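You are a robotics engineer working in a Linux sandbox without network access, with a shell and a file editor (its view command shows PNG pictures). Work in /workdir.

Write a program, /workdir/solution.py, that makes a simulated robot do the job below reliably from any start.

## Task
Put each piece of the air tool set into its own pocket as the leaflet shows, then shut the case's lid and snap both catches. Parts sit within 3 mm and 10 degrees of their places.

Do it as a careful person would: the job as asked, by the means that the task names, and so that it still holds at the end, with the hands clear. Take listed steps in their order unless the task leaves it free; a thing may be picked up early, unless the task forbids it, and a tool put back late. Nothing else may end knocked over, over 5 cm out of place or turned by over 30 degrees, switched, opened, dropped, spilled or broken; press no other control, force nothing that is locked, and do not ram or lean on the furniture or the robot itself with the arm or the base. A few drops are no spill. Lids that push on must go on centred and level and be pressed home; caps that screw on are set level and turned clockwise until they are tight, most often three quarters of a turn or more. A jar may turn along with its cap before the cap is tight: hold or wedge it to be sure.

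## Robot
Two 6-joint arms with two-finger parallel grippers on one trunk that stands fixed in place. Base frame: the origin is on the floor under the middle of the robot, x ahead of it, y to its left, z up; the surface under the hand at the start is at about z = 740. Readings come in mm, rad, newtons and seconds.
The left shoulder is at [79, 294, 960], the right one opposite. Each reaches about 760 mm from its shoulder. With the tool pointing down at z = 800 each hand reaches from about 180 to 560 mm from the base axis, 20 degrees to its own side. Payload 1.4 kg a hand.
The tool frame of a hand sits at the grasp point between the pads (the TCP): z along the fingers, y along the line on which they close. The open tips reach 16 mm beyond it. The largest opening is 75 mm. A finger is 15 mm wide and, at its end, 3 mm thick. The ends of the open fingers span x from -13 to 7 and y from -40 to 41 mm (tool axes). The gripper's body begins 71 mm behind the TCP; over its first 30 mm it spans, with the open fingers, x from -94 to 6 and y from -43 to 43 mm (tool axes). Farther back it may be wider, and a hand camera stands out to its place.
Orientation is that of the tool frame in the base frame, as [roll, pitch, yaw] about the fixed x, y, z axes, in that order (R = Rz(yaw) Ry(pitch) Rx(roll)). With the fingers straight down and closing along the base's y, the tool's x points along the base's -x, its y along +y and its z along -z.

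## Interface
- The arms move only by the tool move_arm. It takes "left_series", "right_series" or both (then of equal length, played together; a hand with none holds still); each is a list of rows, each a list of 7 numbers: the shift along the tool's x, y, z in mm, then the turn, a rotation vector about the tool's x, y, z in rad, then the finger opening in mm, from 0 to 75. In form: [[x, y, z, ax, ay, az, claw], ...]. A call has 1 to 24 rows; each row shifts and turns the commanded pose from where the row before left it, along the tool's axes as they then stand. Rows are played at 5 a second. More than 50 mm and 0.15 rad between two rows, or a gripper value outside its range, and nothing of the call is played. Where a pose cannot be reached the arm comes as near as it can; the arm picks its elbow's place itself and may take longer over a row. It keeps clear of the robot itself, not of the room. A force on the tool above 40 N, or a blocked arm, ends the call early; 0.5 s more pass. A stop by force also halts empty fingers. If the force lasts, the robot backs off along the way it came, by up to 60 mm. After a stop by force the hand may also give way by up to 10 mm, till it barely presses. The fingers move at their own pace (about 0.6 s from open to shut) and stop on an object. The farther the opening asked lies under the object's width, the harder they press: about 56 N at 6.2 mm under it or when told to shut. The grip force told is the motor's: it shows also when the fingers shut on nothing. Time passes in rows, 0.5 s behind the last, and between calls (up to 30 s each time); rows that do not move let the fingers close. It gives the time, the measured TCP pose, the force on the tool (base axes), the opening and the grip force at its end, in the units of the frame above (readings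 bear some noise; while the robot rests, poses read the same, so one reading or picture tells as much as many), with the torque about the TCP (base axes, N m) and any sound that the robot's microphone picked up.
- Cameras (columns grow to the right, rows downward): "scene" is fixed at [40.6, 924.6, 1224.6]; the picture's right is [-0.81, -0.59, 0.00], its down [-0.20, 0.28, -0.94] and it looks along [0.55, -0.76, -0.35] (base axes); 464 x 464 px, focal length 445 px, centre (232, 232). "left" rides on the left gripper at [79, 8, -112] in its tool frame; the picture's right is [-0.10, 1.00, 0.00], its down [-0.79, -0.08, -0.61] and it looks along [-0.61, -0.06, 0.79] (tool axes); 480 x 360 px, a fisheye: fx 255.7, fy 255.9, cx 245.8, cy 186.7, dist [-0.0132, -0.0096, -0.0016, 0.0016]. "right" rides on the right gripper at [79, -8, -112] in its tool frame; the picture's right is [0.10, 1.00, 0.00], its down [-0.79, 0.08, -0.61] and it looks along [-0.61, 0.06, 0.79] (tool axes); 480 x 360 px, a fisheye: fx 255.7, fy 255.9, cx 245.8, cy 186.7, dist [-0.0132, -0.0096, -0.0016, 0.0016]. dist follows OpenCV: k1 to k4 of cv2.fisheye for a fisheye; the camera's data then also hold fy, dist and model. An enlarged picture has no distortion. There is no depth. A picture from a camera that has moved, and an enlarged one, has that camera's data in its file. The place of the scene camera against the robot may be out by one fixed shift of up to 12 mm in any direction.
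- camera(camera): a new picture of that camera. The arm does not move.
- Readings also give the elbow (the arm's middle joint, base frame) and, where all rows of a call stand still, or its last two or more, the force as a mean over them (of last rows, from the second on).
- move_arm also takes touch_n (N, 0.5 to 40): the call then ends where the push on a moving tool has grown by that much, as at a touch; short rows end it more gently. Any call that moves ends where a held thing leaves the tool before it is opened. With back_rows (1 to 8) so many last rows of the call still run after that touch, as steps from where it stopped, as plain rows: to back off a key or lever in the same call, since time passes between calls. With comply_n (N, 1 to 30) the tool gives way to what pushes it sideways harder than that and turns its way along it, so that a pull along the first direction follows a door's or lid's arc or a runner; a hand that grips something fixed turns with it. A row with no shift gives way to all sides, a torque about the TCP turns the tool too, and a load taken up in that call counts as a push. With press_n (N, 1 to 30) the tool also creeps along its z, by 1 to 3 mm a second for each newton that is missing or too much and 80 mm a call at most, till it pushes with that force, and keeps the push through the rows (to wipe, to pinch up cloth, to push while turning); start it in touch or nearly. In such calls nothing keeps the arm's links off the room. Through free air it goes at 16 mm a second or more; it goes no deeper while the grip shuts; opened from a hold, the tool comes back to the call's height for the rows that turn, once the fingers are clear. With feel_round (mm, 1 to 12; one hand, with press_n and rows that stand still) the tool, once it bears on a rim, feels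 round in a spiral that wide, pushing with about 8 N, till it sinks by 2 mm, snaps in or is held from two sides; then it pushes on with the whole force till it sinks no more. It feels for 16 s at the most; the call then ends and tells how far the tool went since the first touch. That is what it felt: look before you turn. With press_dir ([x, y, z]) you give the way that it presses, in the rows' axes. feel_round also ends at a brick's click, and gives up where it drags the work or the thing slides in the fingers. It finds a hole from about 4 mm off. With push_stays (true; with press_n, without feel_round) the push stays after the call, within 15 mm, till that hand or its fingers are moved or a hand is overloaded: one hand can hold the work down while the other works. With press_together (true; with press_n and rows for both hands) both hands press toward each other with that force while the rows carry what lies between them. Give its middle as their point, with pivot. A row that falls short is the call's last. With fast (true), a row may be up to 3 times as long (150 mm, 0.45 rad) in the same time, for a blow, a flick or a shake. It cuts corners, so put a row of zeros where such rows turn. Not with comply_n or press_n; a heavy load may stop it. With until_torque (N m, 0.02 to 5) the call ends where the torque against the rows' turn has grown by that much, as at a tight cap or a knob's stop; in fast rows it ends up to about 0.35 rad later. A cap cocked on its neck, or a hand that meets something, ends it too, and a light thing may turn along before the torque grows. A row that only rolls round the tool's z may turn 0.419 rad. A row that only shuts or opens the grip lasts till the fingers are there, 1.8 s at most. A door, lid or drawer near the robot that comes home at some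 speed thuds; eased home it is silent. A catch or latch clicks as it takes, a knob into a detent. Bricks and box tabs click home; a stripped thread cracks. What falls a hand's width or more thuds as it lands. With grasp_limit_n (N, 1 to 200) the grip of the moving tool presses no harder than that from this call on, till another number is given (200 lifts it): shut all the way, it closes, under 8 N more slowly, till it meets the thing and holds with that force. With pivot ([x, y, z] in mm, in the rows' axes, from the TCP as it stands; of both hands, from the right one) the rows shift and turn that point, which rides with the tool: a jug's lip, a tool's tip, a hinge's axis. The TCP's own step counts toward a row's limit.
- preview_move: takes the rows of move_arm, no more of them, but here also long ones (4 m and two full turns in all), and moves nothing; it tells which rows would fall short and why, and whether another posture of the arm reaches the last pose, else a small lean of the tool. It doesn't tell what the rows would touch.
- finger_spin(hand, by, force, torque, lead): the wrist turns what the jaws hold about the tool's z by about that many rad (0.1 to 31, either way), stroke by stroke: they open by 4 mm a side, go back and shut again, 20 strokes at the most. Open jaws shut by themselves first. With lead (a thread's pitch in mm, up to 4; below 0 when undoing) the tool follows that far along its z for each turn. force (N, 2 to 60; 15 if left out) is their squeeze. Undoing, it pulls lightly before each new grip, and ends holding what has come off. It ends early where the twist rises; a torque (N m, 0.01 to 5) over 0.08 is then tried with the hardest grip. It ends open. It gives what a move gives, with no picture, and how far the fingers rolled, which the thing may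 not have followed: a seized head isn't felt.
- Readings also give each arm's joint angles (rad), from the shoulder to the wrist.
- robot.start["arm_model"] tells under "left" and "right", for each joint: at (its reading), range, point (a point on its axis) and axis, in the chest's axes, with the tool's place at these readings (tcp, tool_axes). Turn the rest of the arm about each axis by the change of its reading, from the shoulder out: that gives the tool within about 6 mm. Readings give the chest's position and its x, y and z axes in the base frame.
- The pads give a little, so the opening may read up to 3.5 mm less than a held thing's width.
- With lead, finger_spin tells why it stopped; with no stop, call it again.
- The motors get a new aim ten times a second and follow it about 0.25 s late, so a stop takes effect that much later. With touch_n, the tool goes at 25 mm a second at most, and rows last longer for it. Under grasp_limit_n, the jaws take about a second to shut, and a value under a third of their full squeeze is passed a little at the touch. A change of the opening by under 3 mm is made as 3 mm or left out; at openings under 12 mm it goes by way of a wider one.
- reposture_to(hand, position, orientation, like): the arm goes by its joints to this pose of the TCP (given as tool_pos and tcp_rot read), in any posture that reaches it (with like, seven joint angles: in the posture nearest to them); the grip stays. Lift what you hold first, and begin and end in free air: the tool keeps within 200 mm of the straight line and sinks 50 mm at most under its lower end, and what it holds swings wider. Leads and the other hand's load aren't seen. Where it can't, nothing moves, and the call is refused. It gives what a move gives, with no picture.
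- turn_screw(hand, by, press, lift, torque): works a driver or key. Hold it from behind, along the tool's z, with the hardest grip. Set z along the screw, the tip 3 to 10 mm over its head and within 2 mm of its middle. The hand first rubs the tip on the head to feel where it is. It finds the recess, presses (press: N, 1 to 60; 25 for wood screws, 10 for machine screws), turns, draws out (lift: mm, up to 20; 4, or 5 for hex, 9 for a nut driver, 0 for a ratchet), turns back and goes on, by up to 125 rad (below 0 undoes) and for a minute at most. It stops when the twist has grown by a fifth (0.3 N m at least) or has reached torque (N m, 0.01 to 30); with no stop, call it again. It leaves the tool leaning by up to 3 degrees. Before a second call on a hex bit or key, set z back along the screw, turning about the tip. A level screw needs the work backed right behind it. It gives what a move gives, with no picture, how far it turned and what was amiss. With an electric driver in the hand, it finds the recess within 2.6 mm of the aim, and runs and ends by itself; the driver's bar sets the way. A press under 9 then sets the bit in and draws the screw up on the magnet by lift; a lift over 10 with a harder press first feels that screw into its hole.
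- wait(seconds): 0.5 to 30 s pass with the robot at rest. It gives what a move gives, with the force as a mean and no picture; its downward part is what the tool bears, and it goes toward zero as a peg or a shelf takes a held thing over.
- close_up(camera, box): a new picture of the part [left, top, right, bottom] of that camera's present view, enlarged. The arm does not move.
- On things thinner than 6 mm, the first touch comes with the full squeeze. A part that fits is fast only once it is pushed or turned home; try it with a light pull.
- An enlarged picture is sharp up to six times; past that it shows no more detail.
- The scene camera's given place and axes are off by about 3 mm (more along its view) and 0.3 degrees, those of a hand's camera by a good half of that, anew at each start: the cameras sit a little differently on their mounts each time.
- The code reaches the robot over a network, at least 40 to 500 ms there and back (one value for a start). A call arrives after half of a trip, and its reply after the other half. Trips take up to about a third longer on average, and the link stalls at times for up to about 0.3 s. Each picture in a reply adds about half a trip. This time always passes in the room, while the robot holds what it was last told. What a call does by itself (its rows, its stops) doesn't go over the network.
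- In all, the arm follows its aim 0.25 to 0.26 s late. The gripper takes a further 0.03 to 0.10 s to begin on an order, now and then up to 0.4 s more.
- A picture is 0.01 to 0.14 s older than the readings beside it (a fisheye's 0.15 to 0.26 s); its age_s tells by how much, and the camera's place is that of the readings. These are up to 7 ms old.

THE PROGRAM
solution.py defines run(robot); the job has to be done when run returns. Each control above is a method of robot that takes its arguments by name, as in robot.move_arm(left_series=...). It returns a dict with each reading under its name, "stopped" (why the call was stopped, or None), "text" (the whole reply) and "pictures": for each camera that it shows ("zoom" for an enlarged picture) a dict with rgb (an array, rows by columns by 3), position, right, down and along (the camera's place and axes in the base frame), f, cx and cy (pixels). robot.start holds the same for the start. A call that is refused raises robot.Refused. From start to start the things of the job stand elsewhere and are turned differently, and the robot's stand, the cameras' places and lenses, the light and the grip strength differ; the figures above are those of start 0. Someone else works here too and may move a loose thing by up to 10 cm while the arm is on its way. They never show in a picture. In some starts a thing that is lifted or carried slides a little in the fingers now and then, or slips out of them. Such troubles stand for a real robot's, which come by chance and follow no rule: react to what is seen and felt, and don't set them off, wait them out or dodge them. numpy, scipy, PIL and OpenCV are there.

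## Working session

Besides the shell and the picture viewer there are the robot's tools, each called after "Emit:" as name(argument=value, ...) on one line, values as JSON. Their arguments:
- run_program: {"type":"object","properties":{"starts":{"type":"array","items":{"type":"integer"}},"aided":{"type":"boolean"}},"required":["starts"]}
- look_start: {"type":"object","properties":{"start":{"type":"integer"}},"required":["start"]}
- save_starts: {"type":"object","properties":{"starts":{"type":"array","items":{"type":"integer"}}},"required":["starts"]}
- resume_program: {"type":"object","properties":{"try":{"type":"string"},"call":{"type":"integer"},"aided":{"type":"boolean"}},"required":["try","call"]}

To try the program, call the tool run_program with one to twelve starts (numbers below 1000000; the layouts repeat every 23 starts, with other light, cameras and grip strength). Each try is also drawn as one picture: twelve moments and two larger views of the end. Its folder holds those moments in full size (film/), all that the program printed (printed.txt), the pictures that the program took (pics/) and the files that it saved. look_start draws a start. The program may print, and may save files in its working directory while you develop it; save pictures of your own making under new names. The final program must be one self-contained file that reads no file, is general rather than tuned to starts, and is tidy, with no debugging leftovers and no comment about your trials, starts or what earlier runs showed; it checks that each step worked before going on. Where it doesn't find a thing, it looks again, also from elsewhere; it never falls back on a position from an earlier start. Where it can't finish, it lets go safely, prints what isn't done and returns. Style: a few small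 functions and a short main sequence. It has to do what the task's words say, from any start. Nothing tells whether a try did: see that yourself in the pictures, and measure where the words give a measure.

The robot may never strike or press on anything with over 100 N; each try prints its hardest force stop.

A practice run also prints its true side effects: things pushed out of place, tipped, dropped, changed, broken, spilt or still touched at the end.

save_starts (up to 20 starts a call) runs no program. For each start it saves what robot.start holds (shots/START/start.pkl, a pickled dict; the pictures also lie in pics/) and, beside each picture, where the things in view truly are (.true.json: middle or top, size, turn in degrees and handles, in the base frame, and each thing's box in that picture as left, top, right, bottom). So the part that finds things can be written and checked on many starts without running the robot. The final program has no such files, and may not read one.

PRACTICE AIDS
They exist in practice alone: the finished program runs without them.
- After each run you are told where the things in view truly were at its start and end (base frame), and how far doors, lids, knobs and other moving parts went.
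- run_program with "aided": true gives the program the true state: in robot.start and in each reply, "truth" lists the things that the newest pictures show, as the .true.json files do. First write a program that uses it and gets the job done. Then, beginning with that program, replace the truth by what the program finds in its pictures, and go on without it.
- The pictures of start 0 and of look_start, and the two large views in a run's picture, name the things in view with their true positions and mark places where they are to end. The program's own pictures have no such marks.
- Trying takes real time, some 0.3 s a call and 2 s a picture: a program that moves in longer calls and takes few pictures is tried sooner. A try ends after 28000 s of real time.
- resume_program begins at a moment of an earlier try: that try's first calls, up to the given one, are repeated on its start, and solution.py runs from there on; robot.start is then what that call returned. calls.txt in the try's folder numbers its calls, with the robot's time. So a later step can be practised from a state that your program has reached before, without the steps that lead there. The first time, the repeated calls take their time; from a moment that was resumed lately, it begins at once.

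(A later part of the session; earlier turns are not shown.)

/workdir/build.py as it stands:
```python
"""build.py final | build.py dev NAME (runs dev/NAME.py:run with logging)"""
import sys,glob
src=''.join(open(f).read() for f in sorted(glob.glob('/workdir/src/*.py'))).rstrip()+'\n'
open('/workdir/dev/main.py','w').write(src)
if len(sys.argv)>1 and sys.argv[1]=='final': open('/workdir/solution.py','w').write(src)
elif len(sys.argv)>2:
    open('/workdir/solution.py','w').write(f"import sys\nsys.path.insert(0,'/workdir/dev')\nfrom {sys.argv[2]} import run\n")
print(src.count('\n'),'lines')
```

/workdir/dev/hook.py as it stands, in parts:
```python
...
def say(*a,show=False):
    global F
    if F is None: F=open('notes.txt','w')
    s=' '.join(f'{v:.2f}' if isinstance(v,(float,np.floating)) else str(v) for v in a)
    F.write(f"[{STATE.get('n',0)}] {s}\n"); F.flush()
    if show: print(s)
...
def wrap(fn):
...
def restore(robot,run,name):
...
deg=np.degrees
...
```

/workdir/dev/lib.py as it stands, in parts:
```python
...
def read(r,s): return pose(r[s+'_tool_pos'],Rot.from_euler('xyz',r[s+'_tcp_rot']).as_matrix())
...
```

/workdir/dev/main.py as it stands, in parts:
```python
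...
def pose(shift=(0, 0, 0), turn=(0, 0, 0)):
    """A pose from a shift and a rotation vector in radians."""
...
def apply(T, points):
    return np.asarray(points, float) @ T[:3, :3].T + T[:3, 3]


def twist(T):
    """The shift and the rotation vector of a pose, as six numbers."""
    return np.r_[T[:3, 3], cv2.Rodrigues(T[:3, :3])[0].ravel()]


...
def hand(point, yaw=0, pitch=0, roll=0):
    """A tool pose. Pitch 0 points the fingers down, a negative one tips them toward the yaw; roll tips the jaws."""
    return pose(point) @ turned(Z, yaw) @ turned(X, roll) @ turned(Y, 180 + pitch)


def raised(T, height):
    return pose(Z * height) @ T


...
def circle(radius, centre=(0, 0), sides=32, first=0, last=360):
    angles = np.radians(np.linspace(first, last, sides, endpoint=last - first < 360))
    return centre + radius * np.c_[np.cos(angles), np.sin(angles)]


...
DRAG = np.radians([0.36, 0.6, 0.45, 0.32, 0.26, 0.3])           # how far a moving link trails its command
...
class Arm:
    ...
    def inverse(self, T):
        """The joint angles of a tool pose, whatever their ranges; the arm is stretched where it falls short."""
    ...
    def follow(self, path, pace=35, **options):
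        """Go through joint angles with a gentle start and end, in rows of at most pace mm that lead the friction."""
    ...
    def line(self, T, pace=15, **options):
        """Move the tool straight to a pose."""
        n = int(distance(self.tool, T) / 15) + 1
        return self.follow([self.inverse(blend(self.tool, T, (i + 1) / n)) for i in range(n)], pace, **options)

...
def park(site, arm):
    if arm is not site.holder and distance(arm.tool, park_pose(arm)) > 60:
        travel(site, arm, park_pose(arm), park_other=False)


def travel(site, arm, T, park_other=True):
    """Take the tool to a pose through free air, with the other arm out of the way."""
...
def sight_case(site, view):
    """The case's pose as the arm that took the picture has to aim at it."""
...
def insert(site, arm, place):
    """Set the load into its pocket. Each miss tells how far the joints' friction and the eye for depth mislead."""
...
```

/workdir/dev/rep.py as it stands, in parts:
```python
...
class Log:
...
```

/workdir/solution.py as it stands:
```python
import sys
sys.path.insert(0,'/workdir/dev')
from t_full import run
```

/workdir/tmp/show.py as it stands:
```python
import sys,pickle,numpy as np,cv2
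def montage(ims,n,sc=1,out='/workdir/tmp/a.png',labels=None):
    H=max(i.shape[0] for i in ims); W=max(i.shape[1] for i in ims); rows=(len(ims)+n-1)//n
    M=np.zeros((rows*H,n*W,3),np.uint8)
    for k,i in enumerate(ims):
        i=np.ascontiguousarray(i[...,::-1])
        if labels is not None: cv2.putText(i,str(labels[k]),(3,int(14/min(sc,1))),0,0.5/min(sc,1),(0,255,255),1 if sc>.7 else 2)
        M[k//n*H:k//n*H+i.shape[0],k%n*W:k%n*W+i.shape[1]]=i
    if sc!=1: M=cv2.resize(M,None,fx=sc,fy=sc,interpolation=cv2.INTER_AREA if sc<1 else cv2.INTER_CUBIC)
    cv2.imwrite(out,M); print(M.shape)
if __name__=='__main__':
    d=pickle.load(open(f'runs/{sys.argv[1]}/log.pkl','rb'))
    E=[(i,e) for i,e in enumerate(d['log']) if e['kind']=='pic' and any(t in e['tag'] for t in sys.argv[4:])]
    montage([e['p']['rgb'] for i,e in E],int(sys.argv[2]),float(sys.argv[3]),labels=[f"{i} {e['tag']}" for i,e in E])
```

```bash
cd /workdir; W=190 X="stops so far" ./n 036_start32 170 254;  W=190 X="stops so far" ./n 036_start32 419 482 | grep "case met"; grep -n ">>" runs/036_start32/notes.txt
```

```text
[172] load pic 76 met 0.64 n 36 gap 6.90 grip [-4.2 0.3 4.2 -0.2 0.2 -1.1]
[172] SET DOWN [478.5 278.8] -90.00 tilt 0
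[174] load pic 77 met 0.63 n 38 gap 6.90 grip [-4.2 0.3 4.2 -0.2 0.2 -1.1]
[179] again pic 78 blow gun (array([-1.6, -0.6, 0. ]), 1)
[179] PICK blow gun left [475.9 304.4 751. ] z0 0.05 yaw -104 pitch -15 tilt 0 w 21.70 t 331.50
[186] load pic 80 met 0.70 n 36 gap 22.20 grip [-2.5 0.1 1.6 0.3 0.3 -0.2]
[186] INSERT yaw -16 pitch -15 q [0.42, 1.02, 1.09, 0.77, 1.61, 0.13] z -8.92
[188] load pic 81 met 0.72 n 2 gap 22.20 grip [-2.5 0.1 1.6 0.3 0.3 -0.2]
[188] case met 0.91 miss [-1. -0.2 21.3 0.4 0.2 -0.1] z 12.35 znom 14.26 mid [29.6 63. 23.4] TRUE [34. 62. 23.] yaw -1 tilt 0 case [501.0, 0.
[190] case met 0.89 miss [-0.5 -0.8 9.2 -0.1 0.1 0.1] z 0.31 znom 2.22 mid [30.1 62.4 11.4] TRUE [34. 61. 11.] yaw -1 tilt 1 case [501.0, 0.
[192] load pic 83 met 0.75 n 2 gap 22.20 grip [-2.7 0.1 1.7 0.3 0.3 -0.2]
[192] case met 0.90 miss [-2.4 0.1 18.6 0.3 1.1 0.3] z 9.70 znom 11.77 mid [28.4 63.2 21.2] TRUE [32. 62. 21.] yaw -1 tilt 1 case [501.0, 0.
[194] case met 0.88 miss [-0.4 0.1 9.1 0. 0. 0. ] z 0.17 znom 2.20 mid [30.2 63.3 11.2] TRUE [34. 62. 11.] yaw -1 tilt 1 case [501.0, 0.
[196] load pic 85 met 0.74 n 2 gap 22.20 grip [-2.7 0. 1.8 0.3 0.3 -0.2]
[196] case met 0.90 miss [-3.1 1.6 17.5 0.5 1.2 0.1] z 8.62 znom 10.77 mid [27.7 64.7 20.2] TRUE [32. 64. 20.] yaw -1 tilt 1 case [501.0, 0.
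[198] case met 0.89 miss [-0.4 0.3 8.8 0. 0.1 0. ] z -0.09 znom 2.01 mid [30.2 63.5 10.9] TRUE [34. 63. 11.] yaw -1 tilt 1 case [501.0, 0.
[200] load pic 87 met 0.76 n 2 gap 22.20 grip [-2.7 0. 1.8 0.3 0.3 -0.2]
[200] case met 0.89 miss [-3.6 1.6 17.4 0.3 1. 0. ] z 8.49 znom 10.60 mid [27.2 64.8 20. ] TRUE [31. 64. 20.] yaw -1 tilt 1 case [501.0, 0.
[202] case met 0.89 miss [-1.8 2.4 8.8 0.5 0.5 -0.1] z -0.11 znom 1.97 mid [28.9 65.7 11.1] TRUE [33. 65. 11.] yaw -1 tilt 0 case [501.0, 0.
[204] load pic 89 met 0.74 n 2 gap 22.20 grip [-2.7 0.1 1.7 0.3 0.3 -0.2]
[204] case met 0.90 miss [-4.6 3.7 17.4 0.8 1.3 -0.1] z 8.49 znom 10.56 mid [26.3 66.9 20.1] TRUE [30. 66. 20.] yaw -1 tilt 1 case [501.0, 0.
[206] case met 0.89 miss [-3. -2. 9.2 0.1 0.6 0.1] z 0.23 znom 2.27 mid [27.7 61.2 11.5] TRUE [32. 60. 11.] yaw -1 tilt 0 case [501.0, 0.
[208] load pic 91 met 0.78 n 14 gap 22.10 grip [-1.2 1.1 -3.3 0.4 7.5 -0.9]
[208] case met 0.89 miss [-12.4 2. 17.8 2. 8.7 0.6] z 8.84 znom 11.48 mid [20.2 64.5 23.6] TRUE [28. 61. 19.] yaw -1 tilt 6 case [501.0, 0.
[211] case met 0.85 miss [ 8.6 -3.5 12. -0.3 -1.4 0. ] z 3.07 znom 6.35 mid [38.9 59.8 13.4] TRUE [48. 57. 9.] yaw -2 tilt 5 case [501.0, 0.
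[213] load pic 93 met 0.74 n 38 gap 22.10 grip [-1.9 0.8 -2.4 0.4 7.5 -0.9]
[213] case met 0.89 miss [ 4.6 -1.6 18.5 0.4 -0.1 0. ] z 9.54 znom 13.26 mid [35.2 61.5 20.5] TRUE [43. 59. 17.] yaw -2 tilt 3 case [501.0, 0.
[215] case met 0.87 miss [ 4.8 -0.7 11.3 -0.6 -1.5 0.1] z 2.41 znom 6.21 mid [35.2 62.6 12.7] TRUE [43. 60. 9.] yaw -1 tilt 5 case [502.0, 0.
[217] load pic 95 met 0.71 n 2 gap 22.10 grip [-2.5 0.6 -1.6 0.4 7.5 -0.9]
[217] case met 0.88 miss [ 1.4 1. 18.2 -0.1 -0.3 0.1] z 9.32 znom 13.58 mid [31.9 64.2 20.2] TRUE [38. 62. 17.] yaw -1 tilt 4 case [502.0, 0.
[219] case met 0.88 miss [ 1.2 1.1 12.7 0.1 -0.1 0. ] z 3.79 znom 8.05 mid [31.8 64.3 14.8] TRUE [38. 62. 11.] yaw -1 tilt 1 case [502.0, 0.
[221] load pic 97 met 0.68 n 2 gap 22.10 grip [-3.1 0.4 0. 0.3 8.5 -0.7]
[221] case met 0.89 miss [-1.7 2.2 20.1 0.9 1.8 -0.1] z 11.20 znom 17.53 mid [29.2 65.3 23. ] TRUE [34. 64. 21.] yaw -2 tilt 1 case [502.0, 0.
[223] case met 0.86 miss [-2.5 2.5 10.7 0.1 0.2 -0.1] z 1.75 znom 8.11 mid [28.1 65.8 12.9] TRUE [33. 64. 10.] yaw -1 tilt 1 case [502.0, 0.
[225] load pic 99 met 0.77 n 2 gap 22.10 grip [-3.7 0.2 0.8 0.3 8.5 -0.7]
[225] case met 0.87 miss [-6.2 4.1 17.5 0.8 1.7 -0.1] z 8.62 znom 15.49 mid [24.8 67.2 20.4] TRUE [29. 66. 18.] yaw -1 tilt 2 case [502.0, 0.
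[227] case met 0.86 miss [-3.8 -3.4 10.5 0.1 0.3 -0.1] z 1.61 znom 8.50 mid [26.9 59.9 12.8] TRUE [31. 59. 11.] yaw -2 tilt 1 case [502.0, 0.
[229] load pic 101 met 0.70 n 38 gap 22.10 grip [-4.3 -0.1 1.7 0.3 8.5 -0.7]
[229] case met 0.88 miss [-6. -2.5 19.3 0.5 1.3 -0.1] z 10.37 znom 17.79 mid [24.9 60.7 21.9] TRUE [28. 60. 21.] yaw -2 tilt 1 case [502.0, 0.
[231] case met 0.87 miss [ 1.9 1.2 10. 0.1 0.2 -0. ] z 1.07 znom 8.47 mid [32.5 64.5 12.1] TRUE [36. 64. 11.] yaw -1 tilt 1 case [502.0, 0.
[233] load pic 103 met 0.70 n 2 gap 22.10 grip [-4.8 -0.2 2.3 0.3 8.5 -0.7]
[233] case met 0.88 miss [-2.1 2.9 17.8 0.5 1.5 -0. ] z 8.88 znom 16.69 mid [28.8 66. 20.5] TRUE [32. 65. 20.] yaw -1 tilt 1 case [502.0, 0.
[235] case met 0.86 miss [-1.6 3.4 9.3 0.1 0. 0. ] z 0.41 znom 8.18 mid [29. 66.6 11.4] TRUE [32. 66. 10.] yaw -1 tilt 1 case [502.0, 0.
[237] load pic 105 met 0.72 n 38 gap 22.10 grip [-4.9 -0.3 2.5 0.3 8.5 -0.7]
[237] case met 0.85 miss [-6.9 6.3 16.3 0.7 1.2 0.1] z 7.35 znom 15.30 mid [23.9 69.3 18.9] TRUE [27. 69. 18.] yaw -1 tilt 2 case [502.0, 0.
[239] case met 0.86 miss [-1.4 -5.9 9.8 -0.2 -0.1 -0.3] z 0.90 znom 8.80 mid [29.2 57.5 11.9] TRUE [32. 57. 11.] yaw -2 tilt 0 case [502.0, 0.
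[241] load pic 107 met 0.67 n 38 gap 22.10 grip [-5.3 -0.4 3. 0.3 8.5 -0.7]
[241] case met 0.87 miss [-5.5 -4.7 19.3 0.1 0.9 -0.3] z 10.35 znom 18.61 mid [25.3 58.7 21.8] TRUE [27. 58. 21.] yaw -2 tilt 1 case [502.0, 0.
[243] case met 0.85 miss [-0.5 4.3 8.7 0.1 0.4 -0. ] z -0.19 znom 8.04 mid [30.2 67.5 11. ] TRUE [32. 67. 11.] yaw -1 tilt 0 case [502.0, 0.
[244] >> Setback: the blow gun does not go into its pocket.
[247] RELOCATE pic 109 left met 0.97 [500.4 -13.7] -1.64
[247] SET DOWN [544.8 318.9] 30.00 tilt 0
[249] load pic 110 met 0.73 n 2 gap 22.10 grip [-5.2 -0. 4.1 0.5 7.8 0.3]
[254] again pic 111 blow gun (array([ 0.3, -0.9, 0. ]), 0)
[254] PICK blow gun left [522.9 304.1 751. ] z0 -0.07 yaw 16 pitch -15 tilt 0 w 21.70 t 465.20
[421] case met 0.89 miss [-2.9 -0.3 14.1 0.1 0.5 0.1] z 10.27 znom 10.57 mid [-12.8 -74.5 25.3] TRUE [-11. -75. 26.] yaw 1 tilt 0 case [502.0, 
[423] case met 0.85 miss [ 0.4 -0.1 1.4 -0.3 -0.2 0.2] z -2.38 znom -2.08 mid [-11.5 -71.6 12.6] TRUE [-10. -72. 13.] yaw 2 tilt 1 case [502.0, 
[425] case met 0.89 miss [-1. 0.6 16.4 -0.2 0.2 0.2] z 12.64 znom 12.94 mid [-12.8 -72.3 27.7] TRUE [-11. -73. 28.] yaw 2 tilt 1 case [502.0, 
[427] case met 0.85 miss [ 1. -0.2 1.5 -0.1 -0.3 -0.4] z -2.34 znom -2.04 mid [-11. -71.1 12.7] TRUE [ -9. -71. 13.] yaw 1 tilt 1 case [502.0, 
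[429] case met 0.88 miss [-0.2 0.1 16.7 -0.1 0. -0.4] z 12.94 znom 13.24 mid [-11.8 -71.9 28. ] TRUE [-10. -72. 28.] yaw 1 tilt 1 case [502.0, 
[431] case met 0.85 miss [ 0.9 -0.2 1.5 -0.2 -0.4 0.1] z -2.31 znom -2.02 mid [-11.2 -71.3 12.7] TRUE [-10. -72. 13.] yaw 2 tilt 1 case [502.0, 
[433] case met 0.88 miss [-0.1 0.1 15.3 -0. 0. 0.2] z 11.48 znom 11.79 mid [-11.9 -71.9 26.5] TRUE [-10. -72. 27.] yaw 2 tilt 1 case [502.0, 
[435] case met 0.85 miss [ 0.6 -0. 1.4 0. -0.3 -0.3] z -2.38 znom -2.09 mid [-11.4 -71.4 12.6] TRUE [-10. -72. 13.] yaw 1 tilt 1 case [502.0, 
[437] case met 0.88 miss [ 0.8 -0.5 15.7 -0. -0.1 -0.2] z 11.85 znom 12.15 mid [-10.9 -71.4 26.9] TRUE [ -9. -72. 27.] yaw 1 tilt 1 case [502.0, 
[439] case met 0.84 miss [ 0.1 0. 1.5 -0.2 -0.4 0.1] z -2.27 znom -1.97 mid [-11.7 -71.8 12.8] TRUE [-10. -72. 13.] yaw 1 tilt 1 case [502.0, 
[441] case met 0.84 miss [ 0.1 0. 1.5 -0.2 -0.4 0.1] z -2.28 znom -1.98 mid [-11.7 -71.8 12.7] TRUE [-10. -72. 13.] yaw 1 tilt 1 case [502.0, 
[443] case met 0.88 miss [-1.9 1.1 15.7 0. -0.1 0.1] z 11.86 znom 11.69 mid [-13.6 -72.9 26.9] TRUE [-11. -73. 27.] yaw 1 tilt 1 case [502.0, 
[445] case met 0.87 miss [ 0.4 -0.7 2. -0.2 -0.3 0.1] z -1.80 znom -1.98 mid [-11. -71.9 13.2] TRUE [ -8. -72. 13.] yaw 1 tilt 1 case [502.0, 
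[447] case met 0.87 miss [ 0.4 -0.7 2. -0.2 -0.3 0. ] z -1.84 znom -2.02 mid [-10.9 -71.9 13.2] TRUE [ -8. -72. 13.] yaw 1 tilt 1 case [502.0, 
[449] case met 0.88 miss [-0.8 0.1 16.4 -0.1 0.2 0.1] z 12.63 znom 11.98 mid [-12.2 -72.4 27.7] TRUE [ -9. -73. 27.] yaw 1 tilt 1 case [502.0, 
[451] case met 0.85 miss [-0.8 1.2 2.4 0.1 -0.2 0. ] z -1.37 znom -2.03 mid [-13.1 -72. 13.7] TRUE [-10. -72. 13.] yaw 1 tilt 1 case [502.0, 
[453] case met 0.86 miss [-0.8 1.2 2.4 0.1 -0.2 0. ] z -1.36 znom -2.02 mid [-13.1 -72. 13.7] TRUE [-10. -72. 13.] yaw 1 tilt 1 case [502.0, 
[455] case met 0.87 miss [-1. 1.3 16.6 0.3 0.1 0.1] z 12.84 znom 11.70 mid [-13.3 -72.1 27.9] TRUE [ -9. -72. 27.] yaw 1 tilt 0 case [502.0, 
[457] case met 0.88 miss [ 4. -5. 4.9 -0.8 -1.1 0.1] z 1.06 znom -0.03 mid [ -5.6 -71. 16.1] TRUE [ -2. -71. 15.] yaw 1 tilt 2 case [502.0, 
[459] case met 0.86 miss [ 3.3 -5.4 15.6 -0.6 -0.7 -0. ] z 11.83 znom 11.11 mid [ -5.6 -71.8 26.9] TRUE [ -2. -72. 26.] yaw 1 tilt 2 case [502.0, 
[461] case met 0.88 miss [ 2.3 3.4 4.7 -0.3 -0.6 0.1] z 0.93 znom 0.20 mid [-13.7 -68.3 16. ] TRUE [-10. -68. 15.] yaw 1 tilt 1 case [502.0, 
[463] case met 0.87 miss [ 2.7 2.9 16.5 -0.1 -0.1 0.1] z 12.69 znom 12.29 mid [-12.9 -68.1 27.7] TRUE [-10. -68. 27.] yaw 1 tilt 1 case [502.0, 
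[465] case met 0.88 miss [-2.1 -2.3 4.4 -0.4 -0.7 -0.1] z 0.59 znom 0.19 mid [-11. -74.9 15.6] TRUE [ -8. -75. 15.] yaw 1 tilt 1 case [502.0, 
[467] case met 0.88 miss [-1.3 -2.9 16.1 -0.1 -0.3 -0.1] z 12.30 znom 12.12 mid [ -9.9 -74.5 27.3] TRUE [ -8. -75. 27.] yaw 1 tilt 1 case [502.0, 
[469] case met 0.87 miss [ 4.9 0.4 4.1 -0.5 -0.8 0.2] z 0.30 znom 0.12 mid [ -9.8 -67.5 15.3] TRUE [ -7. -68. 15.] yaw 2 tilt 2 case [502.0, 
[471] case met 0.87 miss [ 5. 0.8 17.3 -0.4 -0.7 0.1] z 13.53 znom 13.46 mid [-10. -67.2 28.6] TRUE [ -8. -68. 28.] yaw 1 tilt 1 case [502.0, 
[473] case met 0.87 miss [-2.2 1.6 4.1 -0.3 -0.7 0.1] z 0.34 znom 0.26 mid [-14.4 -73.1 15.4] TRUE [-12. -73. 15.] yaw 1 tilt 1 case [502.0, 
[475] case met 0.88 miss [-2. 1.7 15.5 -0. -0.5 0.2] z 11.66 znom 11.71 mid [-14.2 -72.8 26.7] TRUE [-12. -73. 27.] yaw 2 tilt 1 case [502.0, 
[477] case met 0.87 miss [-0.3 -1.9 3. -0.3 -0.4 0. ] z -0.79 znom -0.75 mid [-10.4 -73.1 14.2] TRUE [ -8. -73. 14.] yaw 1 tilt 1 case [502.0, 
[479] case met 0.88 miss [-0.9 -1.4 15.4 -0.2 -0.1 0. ] z 11.56 znom 11.32 mid [-11. -73.4 26.6] TRUE [ -9. -74. 26.] yaw 1 tilt 1 case [502.0, 
[481] case met 0.88 miss [ 1.5 2.5 4.3 -0.5 -0.7 -0.1] z 0.49 znom 0.25 mid [-13.3 -69.4 15.5] TRUE [-11. -70. 15.] yaw 1 tilt 1 case [502.0, 
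106:[244] >> Setback: the blow gun does not go into its pocket.
251:[482] >> Setback: the hex reducer does not go into its pocket.
272:[523] >> Setback: the fingers met something on their way to the hex reducer.
299:[545] >> Setback: the fingers met something on their way to the hex reducer.
409:[639] >> Setback: the case is not where it was.
499:[715] >> The case is packed, shut and snapped.
```

```bash
cd /workdir; export OMP_NUM_THREADS=1 OPENBLAS_NUM_THREADS=1; cat tmp/mv.py; ./py tmp/mv.py 036_start32 518 524;  ./py tmp/mv.py 036_start32 540 546; grep -l feel_round dev/*.py tmp/*.py runs/*/calls.txt | head; W=190 X="stops so far" ./n 036_start32 623 650
```

```text
from rep import *
L=Log(sys.argv[1]); a,b=map(int,sys.argv[2:4])
for e in L.log:
    if e['kind']=='move' and a<=e['n']<=b:
        side='left' if 'left_series' in e['kw'] else 'right'; S=np.array(e['kw'][side+'_series']); r=e['r']
        print(e['n'],side[0],len(S),'d',S[:,:3].sum(0),'open',round(S[-1,6],1),'pos',r[side+'_tool_pos'],'F',r[side+'_force'],'gap',r[side+'_finger_gap'],r[side+'_grip_force'],r.get('heard') or '',(r['stopped'] or '')[:40])
    if e['kind']=='look' and a<=e['n']<=b: print(e['n'],'look',e['pic'],e['tag'])
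518 r 7 d [-0.5  8.7  7.9] open 48.6 pos [726.2, -101.7, 830.4] F [-3.9, -0.8, -0.2] gap 49.0 0.1  
519 look 216 look_at_table
520 r 10 d [10.9 -2.4  4.4] open 33.6 pos [726.4, -102.3, 819.1] F [3.3, 0.5, 1.3] gap 35.1 0.1  
521 look 217 look_at_table
522 r 24 d [32.3  1.4 28. ] open 33.6 pos [717.4, -102.8, 768.4] F [11.7, 1.9, -3.8] gap 35.1 0.1  stopped in row 11 (right hand): the forc
523 r 6 d [-43.7  -1.7 -14.7] open 33.6 pos [709.3, -100.7, 777.5] F [10.3, 1.7, -2.3] gap 35.1 0.1  stopped in row 6 (right hand): the force
524 r 9 d [-47.9   1.1 -33.9] open 33.6 pos [710.3, -100.6, 839.4] F [-11.5, -1.6, -1.3] gap 35.1 0.1  
540 look 219 look_at_table
541 r 6 d [18.5  1.4  4.5] open 26.2 pos [723.0, -99.5, 820.2] F [-2.8, -0.5, 0.7] gap 27.1 0.1  
542 look 220 look_at_table
543 r 24 d [14.2 -0.3 20.2] open 26.2 pos [732.3, -93.7, 800.4] F [-3.1, -0.8, 1.0] gap 27.1 0.1  
544 r 17 d [14.2 -3.7  0.2] open 26.2 pos [728.5, -97.4, 790.4] F [-5.3, -0.3, 0.5] gap 27.1 0.0  stopped in row 6 (right hand): the force
545 r 4 d [-30.4  -3.3 -20.3] open 26.2 pos [727.6, -98.7, 814.9] F [14.7, 3.5, -2.0] gap 27.1 0.1  
546 r 9 d [-39.1   0.4 -25.6] open 26.2 pos [726.2, -100.1, 857.2] F [-1.7, 1.0, -1.3] gap 27.1 0.1  
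[623] SEATED pic 242 quick coupler met 0.74 [-1. 0.2 0. ] mid [ -11.7 -111.9 6.5] TRUE [ -10. -112. 6.] yaw 33 tilt 0 case [502
[625] again pic 243 quick coupler (array([0.4, 0.1, 0. ]), 0)
[625] PICK quick coupler right [ 433.8 -452.4 762. ] z0 0.00 yaw -20 pitch 0 tilt 0 w 25.40 t 1168.60
[633] load pic 245 met 0.91 n 1 gap 24.00 grip [-1.6 0.7 -3.3 -0. -0.5 -0. ]
[633] INSERT yaw -1 pitch 0 q [0.39, 0.89, 1.34, 0.92, 1.57, 0.42] z -15.50
[635] load pic 246 met 0.90 n 2 gap 23.90 grip [-1.5 0.7 -0.2 -0.2 -1. -0. ]
[635] case met 0.75 miss [ 0.7 -3. 28. 0.1 -0.5 -0.2] z 12.53 znom 16.11 mid [ -57. -114.6 34.6] TRUE [ -54. -115. 34.] yaw -10 tilt 1 case [50
[637] case met 0.61 miss [-1. 1.3 8. 0.5 -0. 0.2] z -7.50 znom -3.93 mid [ -59.8 -111.2 14.5] TRUE [ -57. -111. 14.] yaw -10 tilt 1 case [50
[639] >> Setback: the case is not where it was.
[642] RELOCATE pic 249 right met 0.91 [500.6 -13. ] -1.51
[642] SET DOWN [ 350.7 -250. ] 30.00 tilt 0
[644] load pic 250 met 0.84 n 2 gap 23.90 grip [-1.5 0.7 -0.2 -0.2 -1. -0. ]
[649] again pic 251 quick coupler (array([-0.3, 0. , 0. ]), 0)
[649] PICK quick coupler right [ 350.4 -250. 762. ] z0 0.00 yaw 10 pitch 0 tilt 0 w 25.40 t 1213.70
```

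```bash
cd /workdir; for r in 24 25 40; do n=$(grep -m1 "does not go" runs/036_start$r/notes.txt | sed 's/\[\([0-9]*\)\].*/\1/'); echo "== $r $n"; W=400 ./n 036_start$r $((n-66)) $((n+30)) | grep -e INSERT -e "case met" -e SEATED | awk '/case met/{c++; if(c%2==1) next} /INSERT/{c=0} {print}' | sed 's/case \[.*//; s/case met//' | cut -c1-150 | head -20; done; cat runs/03[36]_*/notes.txt | grep "case met" | awk '{print $4}' | sort -n | uniq -c | head -14
```

```text
== 24 179
[122] INSERT yaw 3 pitch -15 q [0.37, 1.01, 1.1, 0.79, 1.68, 0.42] z -3.93
[126]  0.86 miss [-0.4 0. 0.7 0.1 -0.1 0.2] z -3.23 znom -4.54 mid [17.6 41.2 5. ] TRUE [21. 41. 5.] yaw 0 tilt 1 
[130]  0.86 miss [ 0.1 -0.9 0.8 -0. -0.3 -0.2] z -3.16 znom -4.47 mid [18.1 40.4 5.1] TRUE [21. 40. 5.] yaw 0 tilt 1 
[134]  0.91 miss [ 1.3 1.7 4.5 -0.2 -0.4 0.2] z 0.52 znom -0.79 mid [19.3 43. 8.7] TRUE [24. 43. 8.] yaw 1 tilt 1 
[138]  0.90 miss [-0.3 1.7 4.2 -0.1 -0.1 -0. ] z 0.22 znom -0.84 mid [17.8 43. 8.5] TRUE [21. 43. 8.] yaw 0 tilt 1 
[142]  0.87 miss [-2.9 -0.9 4.2 0.1 0.1 -0. ] z 0.25 znom -0.70 mid [15.2 40.3 8.5] TRUE [18. 40. 9.] yaw 0 tilt 0 
[146]  0.89 miss [2. 1.3 3.9 0. 0. 0. ] z -0.06 znom -0.88 mid [20.1 42.6 8.2] TRUE [23. 43. 8.] yaw 0 tilt 0 
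[150]  0.87 miss [-2.3 0.6 4.2 0. -0.1 -0. ] z 0.24 znom -0.61 mid [15.8 41.9 8.5] TRUE [19. 42. 9.] yaw 0 tilt 0 
[154]  0.90 miss [ 1.1 -2.2 3.9 -0. -0.2 -0.1] z -0.07 znom -0.80 mid [19.1 39. 8.1] TRUE [22. 39. 8.] yaw 0 tilt 1 
[158]  0.89 miss [ 1.9 4.1 3.8 0. -0.1 -0. ] z -0.09 znom -0.86 mid [20. 45.3 8.1] TRUE [23. 45. 8.] yaw 0 tilt 0 
[162]  0.85 miss [-2. -2.1 4.1 -0.1 -0.3 0.3] z 0.20 znom -0.61 mid [16.1 39.1 8.4] TRUE [19. 39. 9.] yaw 1 tilt 1 
[166]  0.91 miss [ 3.2 0.1 3.8 -0.1 -0.4 0.1] z -0.18 znom -0.89 mid [21.2 41.4 8. ] TRUE [24. 41. 8.] yaw 0 tilt 1 
[170]  0.86 miss [-3.8 1.1 4. 0.2 0.1 -0.2] z 0.05 znom -0.75 mid [14.3 42.3 8.3] TRUE [17. 42. 8.] yaw 0 tilt 0 
[174]  0.90 miss [ 1.5 -2.3 3.9 0. -0.2 -0.1] z -0.06 znom -0.83 mid [19.5 38.9 8.2] TRUE [22. 39. 8.] yaw 0 tilt 1 
[178]  0.89 miss [ 0.6 3.3 3.9 0.1 -0.3 -0. ] z -0.07 znom -0.88 mid [18.7 44.5 8.1] TRUE [21. 44. 8.] yaw 0 tilt 1 
[196] INSERT yaw 3 pitch -15 q [0.37, 1.01, 1.11, 0.78, 1.68, 0.41] z -4.68
[200]  0.87 miss [-0. 0. 1.9 -0.1 -0.5 -0.3] z -2.82 znom -3.12 mid [18. 41.3 5.4] TRUE [22. 41. 5.] yaw 0 tilt 1 
[206] SEATED pic 94 tee connector met 0.94 [ 1.6 -0.5 -0.4] mid [18.1 41.2 3.1] TRUE [22. 41. 3.] yaw 0 tilt 0 
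== 25 328
[266] INSERT yaw -119 pitch -15 q [0.59, 0.78, 1.52, 0.82, 1.3, -1.49] z -10.00
[271]  0.92 miss [-0.3 -0.1 8. 0. -0. 0.2] z -2.04 znom 1.37 mid [-43.5 -1.5 18.5] TRUE [-38. 0. 21.] yaw 120 tilt 1 
[275]  0.96 miss [-1.3 -0.3 23.5 -0.3 -0. 0.2] z 13.46 znom 16.22 mid [-43.1 -0.5 34. ] TRUE [-38. 1. 35.] yaw 120 tilt 1 
[279]  0.92 miss [ 0.1 -0.2 8.7 0.1 -0. -0.1] z -1.34 znom 1.42 mid [-43.9 -1.8 19.2] TRUE [-39. 0. 21.] yaw 120 tilt 0 
[283]  0.93 miss [-0.1 -2.8 9.2 -0.4 0.2 0.3] z -0.80 znom 1.32 mid [-45.9 -0.5 19.7] TRUE [-42. 0. 20.] yaw 120 tilt 1 
[287]  0.94 miss [ 1.7 2.1 9.6 -0. 0.1 -0.4] z -0.40 znom 1.32 mid [-42.6 -4.3 20.1] TRUE [-38. -4. 20.] yaw 119 tilt 0 
[291]  0.96 miss [-1.1 0.1 9.8 0. 0.1 0.2] z -0.17 znom 1.35 mid [-43. -0.9 20.4] TRUE [-39. -1. 21.] yaw 120 tilt 0 
[295]  0.95 miss [ 2.4 0.8 9.8 -0. -0.1 0.2] z -0.17 znom 1.26 mid [-44.1 -4.3 20.4] TRUE [-40. -4. 20.] yaw 120 tilt 0 
[299]  0.96 miss [-1.9 1.5 10. 0.2 -0.1 0.1] z 0.01 znom 1.36 mid [-41.4 -0.8 20.5] TRUE [-37. -1. 21.] yaw 120 tilt 0 
[303]  0.92 miss [ 1. -4. 9.9 -0.4 0.2 0. ] z -0.07 znom 1.28 mid [-47.5 -0.8 20.4] TRUE [-44. -1. 20.] yaw 120 tilt 0 
[307]  0.97 miss [ 1.3 4.6 10.1 0.2 0.1 -0.1] z 0.08 znom 1.40 mid [-40.3 -5.2 20.6] TRUE [-36. -5. 20.] yaw 120 tilt 0 
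[311]  0.94 miss [-1.5 -1.4 10. 0. 0. -0. ] z -0.03 znom 1.32 mid [-44.1 0.2 20.5] TRUE [-40. 0. 21.] yaw 120 tilt 0 
[315]  0.95 miss [ 2.3 1. 9.9 0. -0. -0. ] z -0.07 znom 1.27 mid [-43.9 -4.3 20.5] TRUE [-40. -4. 20.] yaw 120 tilt 0 
[319]  0.95 miss [-2.1 3.4 10. 0.2 -0.1 -0. ] z 0.03 znom 1.34 mid [-39.6 -1.7 20.6] TRUE [-36. -2. 21.] yaw 120 tilt 0 
[323]  0.92 miss [ 2.2 -3. 10. 0. 0.2 -0.2] z 0.01 znom 1.33 mid [-47.4 -2.3 20.5] TRUE [-44. -2. 20.] yaw 120 tilt 0 
[327]  0.97 miss [ 0.7 3.5 10. -0. 0. -0.2] z 0.04 znom 1.37 mid [-41. -4.2 20.6] TRUE [-37. -4. 20.] yaw 120 tilt 0 
[344] INSERT yaw -119 pitch -1 q [0.7, 0.83, 1.46, 0.85, 1.58, -1.38] z -10.00
[349]  0.93 miss [ 0.3 0.2 7.2 -0.3 0. 0.1] z -2.80 znom -0.49 mid [-43.5 -2.2 17.7] TRUE [-39. -2. 19.] yaw 120 tilt 0 
[355] SEATED pic 143 steel nipple met 0.81 [-0.9 0.3 -0.7] mid [-43.6 -1.8 10.5] TRUE [-40. -2. 10.] yaw 120 tilt 0 
== 40 136
[79] INSERT yaw -87 pitch -15 q [0.54, 0.54, 1.96, 0.5, 1.36, -0.97] z -4.38
[83]  0.86 miss [ 0.2 -0.8 1.4 -0. 0. 0.2] z -2.99 znom -2.29 mid [-29.8 99. 5.3] TRUE [-27. 99. 5.] yaw 180 tilt 0 
[87]  0.87 miss [ 0.8 0.2 1.4 0. 0.1 -0.2] z -2.96 znom -2.26 mid [-30.4 98. 5.3] TRUE [-28. 98. 5.] yaw 180 tilt 1 
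[91]  0.86 miss [ 0.8 -0.1 1.4 -0.1 0.1 0. ] z -2.99 znom -2.29 mid [-30.5 98.3 5.3] TRUE [-27. 98. 5.] yaw 180 tilt 0 
[95]  0.86 miss [0.6 0.5 1.4 0. 0.2 0. ] z -2.96 znom -2.26 mid [-30.3 97.7 5.3] TRUE [-26. 98. 5.] yaw 180 tilt 1 
[99]  0.88 miss [-2.2 -0.7 4.4 -0. 0.2 0.1] z 0.03 znom 0.73 mid [-27.5 98.9 8.3] TRUE [-24. 99. 8.] yaw 180 tilt 1 
[103]  0.89 miss [ 2.2 0.1 4.4 -0.2 -0.2 -0. ] z 0.02 znom 0.73 mid [-31.8 98.1 8.3] TRUE [-28. 98. 8.] yaw 180 tilt 0 
[107]  0.88 miss [-2.4 0.6 4.4 -0.1 -0.1 0.1] z -0.00 znom 0.72 mid [-27.2 97.6 8.2] TRUE [-23. 98. 8.] yaw 180 tilt 0 
[111]  0.87 miss [-0.5 -1.1 4.3 -0. 0.1 -0.3] z -0.03 znom 0.69 mid [-29.2 99.3 8.2] TRUE [-25. 99. 8.] yaw 180 tilt 1 
[115]  0.88 miss [ 1.3 3. 4.2 0.1 0.3 -0.1] z -0.16 znom 0.55 mid [-31. 95.3 8.1] TRUE [-27. 95. 8.] yaw 180 tilt 1 
[119]  0.87 miss [-3.1 -2.4 4.5 -0.1 0.1 0.2] z 0.16 znom 0.78 mid [-26.6 100.6 8.4] TRUE [-23. 100. 8.] yaw 180 tilt 1 
[123]  0.89 miss [ 3.5 0.1 4.4 -0.1 0. 0.1] z 0.05 znom 0.76 mid [-33.2 98.1 8.3] TRUE [-29. 98. 8.] yaw 180 tilt 0 
[127]  0.88 miss [-2.9 0.6 4.4 -0. -0. 0.1] z 0.01 znom 0.74 mid [-26.8 97.6 8.3] TRUE [-23. 98. 8.] yaw 180 tilt 0 
[131]  0.86 miss [ 1.1 -2. 4.3 -0.1 0. -0.2] z -0.13 znom 0.61 mid [-30.8 100.2 8.1] TRUE [-27. 100. 8.] yaw 180 tilt 0 
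[135]  0.89 miss [ 0.9 3.4 4.4 -0.1 0.2 -0.2] z -0.02 znom 0.65 mid [-30.6 94.8 8.2] TRUE [-27. 95. 8.] yaw 180 tilt 1 
[154] INSERT yaw -88 pitch -15 q [0.53, 0.53, 1.96, 0.5, 1.35, -0.99] z -5.20
[158]  0.86 miss [ 0.3 -0.2 0.5 -0.2 -0. -0.1] z -4.70 znom -3.92 mid [-29.9 98.3 3.6] TRUE [-26. 98. 4.] yaw 180 tilt 1 
[162] SEATED pic 78 straight connector met 0.81 [-0. 0.1 0. ] mid [-29.7 98.2 3.1] TRUE [-26. 98. 3.] yaw 180 tilt 0 
      1 0.61
      1 0.64
      2 0.65
      2 0.66
      1 0.67
      2 0.68
      6 0.69
      6 0.70
      6 0.71
     11 0.72
      8 0.73
      9 0.74
     14 0.75
     29 0.76
```

```bash
cd /workdir; export OMP_NUM_THREADS=1 OPENBLAS_NUM_THREADS=1; cat > tmp/i1.py <<'E'
from rep import *
import glob,re
for d in sorted(glob.glob('/workdir/runs/036_*')):
    L=Log(d.split('/')[-1]); R={'left':[],'right':[]}
    for e in L.log:
        if e['kind']=='look' and e['tag']=='press_in': R[e['side']].append(np.degrees(e['command']-e['motors']))
    t=open(d+'/notes.txt').read()
    att=[len(re.findall('load pic',b.split('SEATED')[0].split('>>')[0])) for b in t.split(' INSERT')[1:]]
    print(d[-7:],*[f"{s[0]} {len(v)} "+str(np.round(np.percentile(abs(np.array(v)),70,axis=0),2).tolist()) for s,v in R.items() if v],att)
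E
./py tmp/i1.py
```

```text
start24 l 30 [0.23, 1.36, 0.81, 0.99, 0.3, 0.26] r 5 [0.07, 1.31, 0.35, 0.33, 0.34, 0.23] [1, 1, 14, 1, 1, 6, 2, 2, 1, 2]
start25 l 25 [0.19, 1.25, 1.14, 1.56, 0.28, 0.29] r 17 [0.2, 0.82, 0.66, 0.7, 0.27, 0.24] [1, 1, 3, 1, 1, 1, 3, 14, 1, 1, 2, 1, 1, 1, 1]
start26 l 6 [0.12, 0.97, 0.61, 0.79, 0.24, 0.3] r 16 [0.23, 0.79, 0.68, 0.53, 0.29, 0.24] [1, 1, 1, 1, 2, 1, 1, 1, 3, 2, 1, 1, 1, 1]
start28 l 8 [0.17, 0.89, 1.11, 1.1, 0.17, 0.19] r 23 [0.19, 1.17, 0.77, 1.11, 0.24, 0.22] [1, 3, 1, 1, 0, 2, 2, 6, 2, 1, 2, 1, 1, 1, 1]
start32 l 23 [0.3, 1.38, 0.92, 1.75, 0.28, 0.3] r 46 [0.22, 1.11, 0.77, 0.83, 0.27, 0.26] [1, 1, 4, 1, 14, 2, 5, 1, 2, 2, 4, 14, 1, 1, 2, 1, 1]
start33 l 6 [0.15, 1.2, 0.49, 0.73, 0.32, 0.2] r 24 [0.18, 1.05, 0.66, 1.0, 0.21, 0.17] [1, 2, 1, 1, 1, 2, 1, 3, 1, 3, 1, 1, 1, 1]
start34 l 8 [0.17, 0.9, 0.64, 0.81, 0.25, 0.18] r 12 [0.13, 0.92, 0.5, 0.52, 0.23, 0.23] [1, 1, 1, 1, 2, 1, 1, 1, 1, 1, 1, 1, 1, 1]
start35 l 9 [0.19, 1.36, 0.48, 0.64, 0.23, 0.14] r 18 [0.18, 1.02, 0.57, 0.65, 0.3, 0.09] [1, 2, 2, 1, 3, 1, 1, 2, 2, 1, 1, 1, 3, 1]
start37 l 10 [0.19, 0.9, 0.74, 0.89, 0.23, 0.24] r 20 [0.15, 0.81, 1.03, 1.09, 0.13, 0.13] [1, 1, 1, 1, 1, 1, 2, 2, 3, 3, 3, 1, 1, 1]
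start39 l 15 [0.17, 1.63, 0.45, 1.47, 0.26, 0.17] r 27 [0.26, 1.16, 0.73, 1.37, 0.31, 0.25] [1, 1, 1, 1, 12, 3, 2, 3, 1, 3, 2, 1, 1, 1]
start40 l 24 [0.15, 1.44, 0.76, 1.44, 0.3, 0.24] r 19 [0.14, 1.03, 0.53, 0.67, 0.26, 0.2] [14, 1, 1, 1, 1, 2, 1, 1, 1, 1, 3, 2, 1, 2, 2]
start45 l 17 [0.17, 1.43, 0.88, 0.98, 0.17, 0.31] r 21 [0.18, 0.89, 0.69, 0.78, 0.17, 0.23] [7, 2, 1, 1, 6, 2, 1, 1, 1, 4, 1, 1, 1, 1]
```

```bash
cd /workdir; cp -r src tmp/src_036; cat dev/ed.py; cat > dev/t_rep.py <<'E'
"""repeatability of the descent, with and without a one-sided approach"""
from hook import *
from main import *
import main
def go(robot):
    site=restore(robot,RUN,CK)
    for side,xy in (('left',(30,63)),('right',(-12,-72)),('right',(45,-38))):
        arm=site.arms[side=='right']; arm.opening=20
        place=inv(site.case)@hand(apply(site.case,(*xy,42)),-16*arm.sign,-15)
        travel(site,arm,raised(site.case@place,18))
        for mode in (0,1):
            bias=np.zeros(6); M=[]
            for attempt in range(9):
                goal=place@pose((*circle(min(attempt//3,2.5)*.7,sides=5)[2*attempt%5],0))
                look=lambda: sight_case(site,arm.look(apply(site.case,(*xy,0)),90))
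                aim=look()@goal@pose(bias[:3],bias[3:])
                path=[arm.inverse(raised(aim,up)) for up in (10,-6)]
                if mode: path.insert(0,arm.inverse(raised(aim,14))+1.3*DRAG*(1,0,1,0,1,1))
                arm.follow(path,2,still=1)
                m=twist(inv(look()@goal)@arm.tool); M.append(m)
                bias-=(0.4,0.7)[mode]*np.clip(m,-2.5,2.5)*(1,1,0,0,0,1)
                arm.line(raised(arm.tool,19),6,still=1)
            M=np.array(M); say(side,mode,'x',M[:,0],'y',M[:,1],'yaw',deg(M[:,5]),show=True)
        park(site,arm)
RUN,CK='036_start32','69'
run=wrap(go)
E
python3 build.py dev t_rep
```

```text
def sub(f,*pairs):
    f='/workdir/'+f; s=open(f).read()
    for a,b in zip(pairs[::2],pairs[1::2]):
        assert s.count(a)==1,(f,a,s.count(a)); s=s.replace(a,b)
    open(f,'w').write(s)
def between(f,a,b,new):
    f='/workdir/'+f; s=open(f).read(); i=s.index(a); j=s.index(b,i+1) if b else len(s)
    open(f,'w').write(s[:i]+new+s[j:])
1911 lines
```

Emit:
resume_program(try="036_start32", call=69, aided=true)

```text
start 32: the program ran to its end; ended at 405 s after 153 calls; force stops 0; side effects: none; picture: runs/037_start32/film.png
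truly, at the start (base frame, mm): blow gun middle [590.0, 301.0, 751.0], turned 148.0 degrees; dial gauge middle [710.0, -276.0, 752.0], turned -50.0 degrees; thread tape roll middle [546.0, -421.0, 749.0], turned 157.0 degrees; tire chuck middle [484.0, 282.0, 749.0], turned -83.0 degrees; quick coupler middle [466.0, -351.0, 762.0], turned -56.0 degrees; hex reducer middle [574.0, -505.0, 755.0], turned -134.0 degrees; quick coupler middle [451.0, -440.0, 762.0], turned -116.0 degrees; hex reducer middle [732.0, -97.0, 755.0], turned 15.0 degrees; steel nipple middle [363.0, -273.0, 760.0], turned -122.0 degrees; steel nipple middle [486.0, -227.0, 760.0], turned -73.0 degrees; steel nipple middle [414.0, -228.0, 760.0], turned -90.0 degrees; tee connector middle [417.0, 210.0, 748.0], turned 82.0 degrees; elbow connector middle [405.0, 404.0, 748.0], turned -158.0 degrees; straight connector middle [361.0, 100.0, 748.0], turned 122.0 degrees; left case catch middle [396.0, 85.0, 757.0], turned to 60.0 degrees (shut 0.0, open 60.0); right case catch middle [396.0, -85.0, 757.0], turned to 60.0 degrees (shut 0.0, open 60.0)
truly, at the end (base frame, mm): blow gun middle [590.0, 301.0, 751.0], turned 148.0 degrees; dial gauge middle [710.0, -276.0, 752.0], turned -50.0 degrees; thread tape roll middle [546.0, -421.0, 749.0], turned 157.0 degrees; tire chuck middle [484.0, 282.0, 749.0], turned -83.0 degrees; quick coupler middle [466.0, -351.0, 762.0], turned -56.0 degrees; hex reducer middle [574.0, -505.0, 755.0], turned -134.0 degrees; quick coupler middle [451.0, -440.0, 762.0], turned -116.0 degrees; hex reducer middle [732.0, -97.0, 755.0], turned 15.0 degrees; steel nipple middle [363.0, -273.0, 760.0], turned -122.0 degrees; steel nipple middle [486.0, -227.0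, 760.0], turned -73.0 degrees; steel nipple middle [414.0, -228.0, 760.0], turned -90.0 degrees; tee connector middle [417.0, 210.0, 748.0], turned 82.0 degrees; elbow connector middle [405.0, 404.0, 748.0], turned -158.0 degrees; straight connector middle [361.0, 100.0, 748.0], turned 122.0 degrees; air tool case middle [502.0, 0.0, 752.0], turned -90.0 degrees; clear case lid middle [650.0, 0.0, 843.0], turned to 108.0 degrees (shut 0.0, open 108.0)
truly, parts that move: left case catch turns from 0 (shut) to 60 (open) degrees: 60 at the start, 60 to 60 on the way, 60 at the end; right case catch turns from 0 (shut) to 60 (open) degrees: 60 at the start, 60 to 60 on the way, 60 at the end; clear case lid turns from 0 (shut) to 108 (open) degrees: 108 at the start, 108 to 108 on the way, 108 at the end
left 0 x [ 3.  -3.   0.4  2.4  0.2  0.  -0.1  0.6 -3.1] y [-0.4  0.5 -1.1  2.  -1.8  3.1 -0.9 -0.1  2.4] yaw [-0.1 -0.  -0.1 -0.2  0.3 -0.3  0.2 -0.1 -0.2]
left 1 x [-0.7 -0.5  0.6  0.5  1.8 -1.9  1.   0.8 -4.3] y [ 0.8  2.8 -0.1  1.8 -0.9  2.  -2.9  1.8 -1.6] yaw [-0.3 -0.4 -0.  -0.1  0.1 -0.2  0.4 -0.5  0.3]
right 0 x [ 1.7 -0.9  0.   1.   0.1  0.2 -0.5 -1.2 -0.6] y [ 1.2 -0.3 -0.3 -0.8  0.5  0.2 -0.7 -0.1  0.3] yaw [ 0.  -0.1 -0.   0.2 -0.1  0.2 -0.2 -0.  -0.2]
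right 1 x [ 0.  -0.1  0.  -0.5  0.4  0.4 -1.1  0.5 -1.5] y [ 1.2  0.4 -1.   0.3 -1.5 -0.2 -1.2 -1.1  1.2] yaw [ 0.1  0.1 -0.  -0.   0.1 -0.2  0.3  0.1 -0.2]
main.Trouble: the case is not where it was
real 148.53 cpu 20.11 calls 222 pics 73
```

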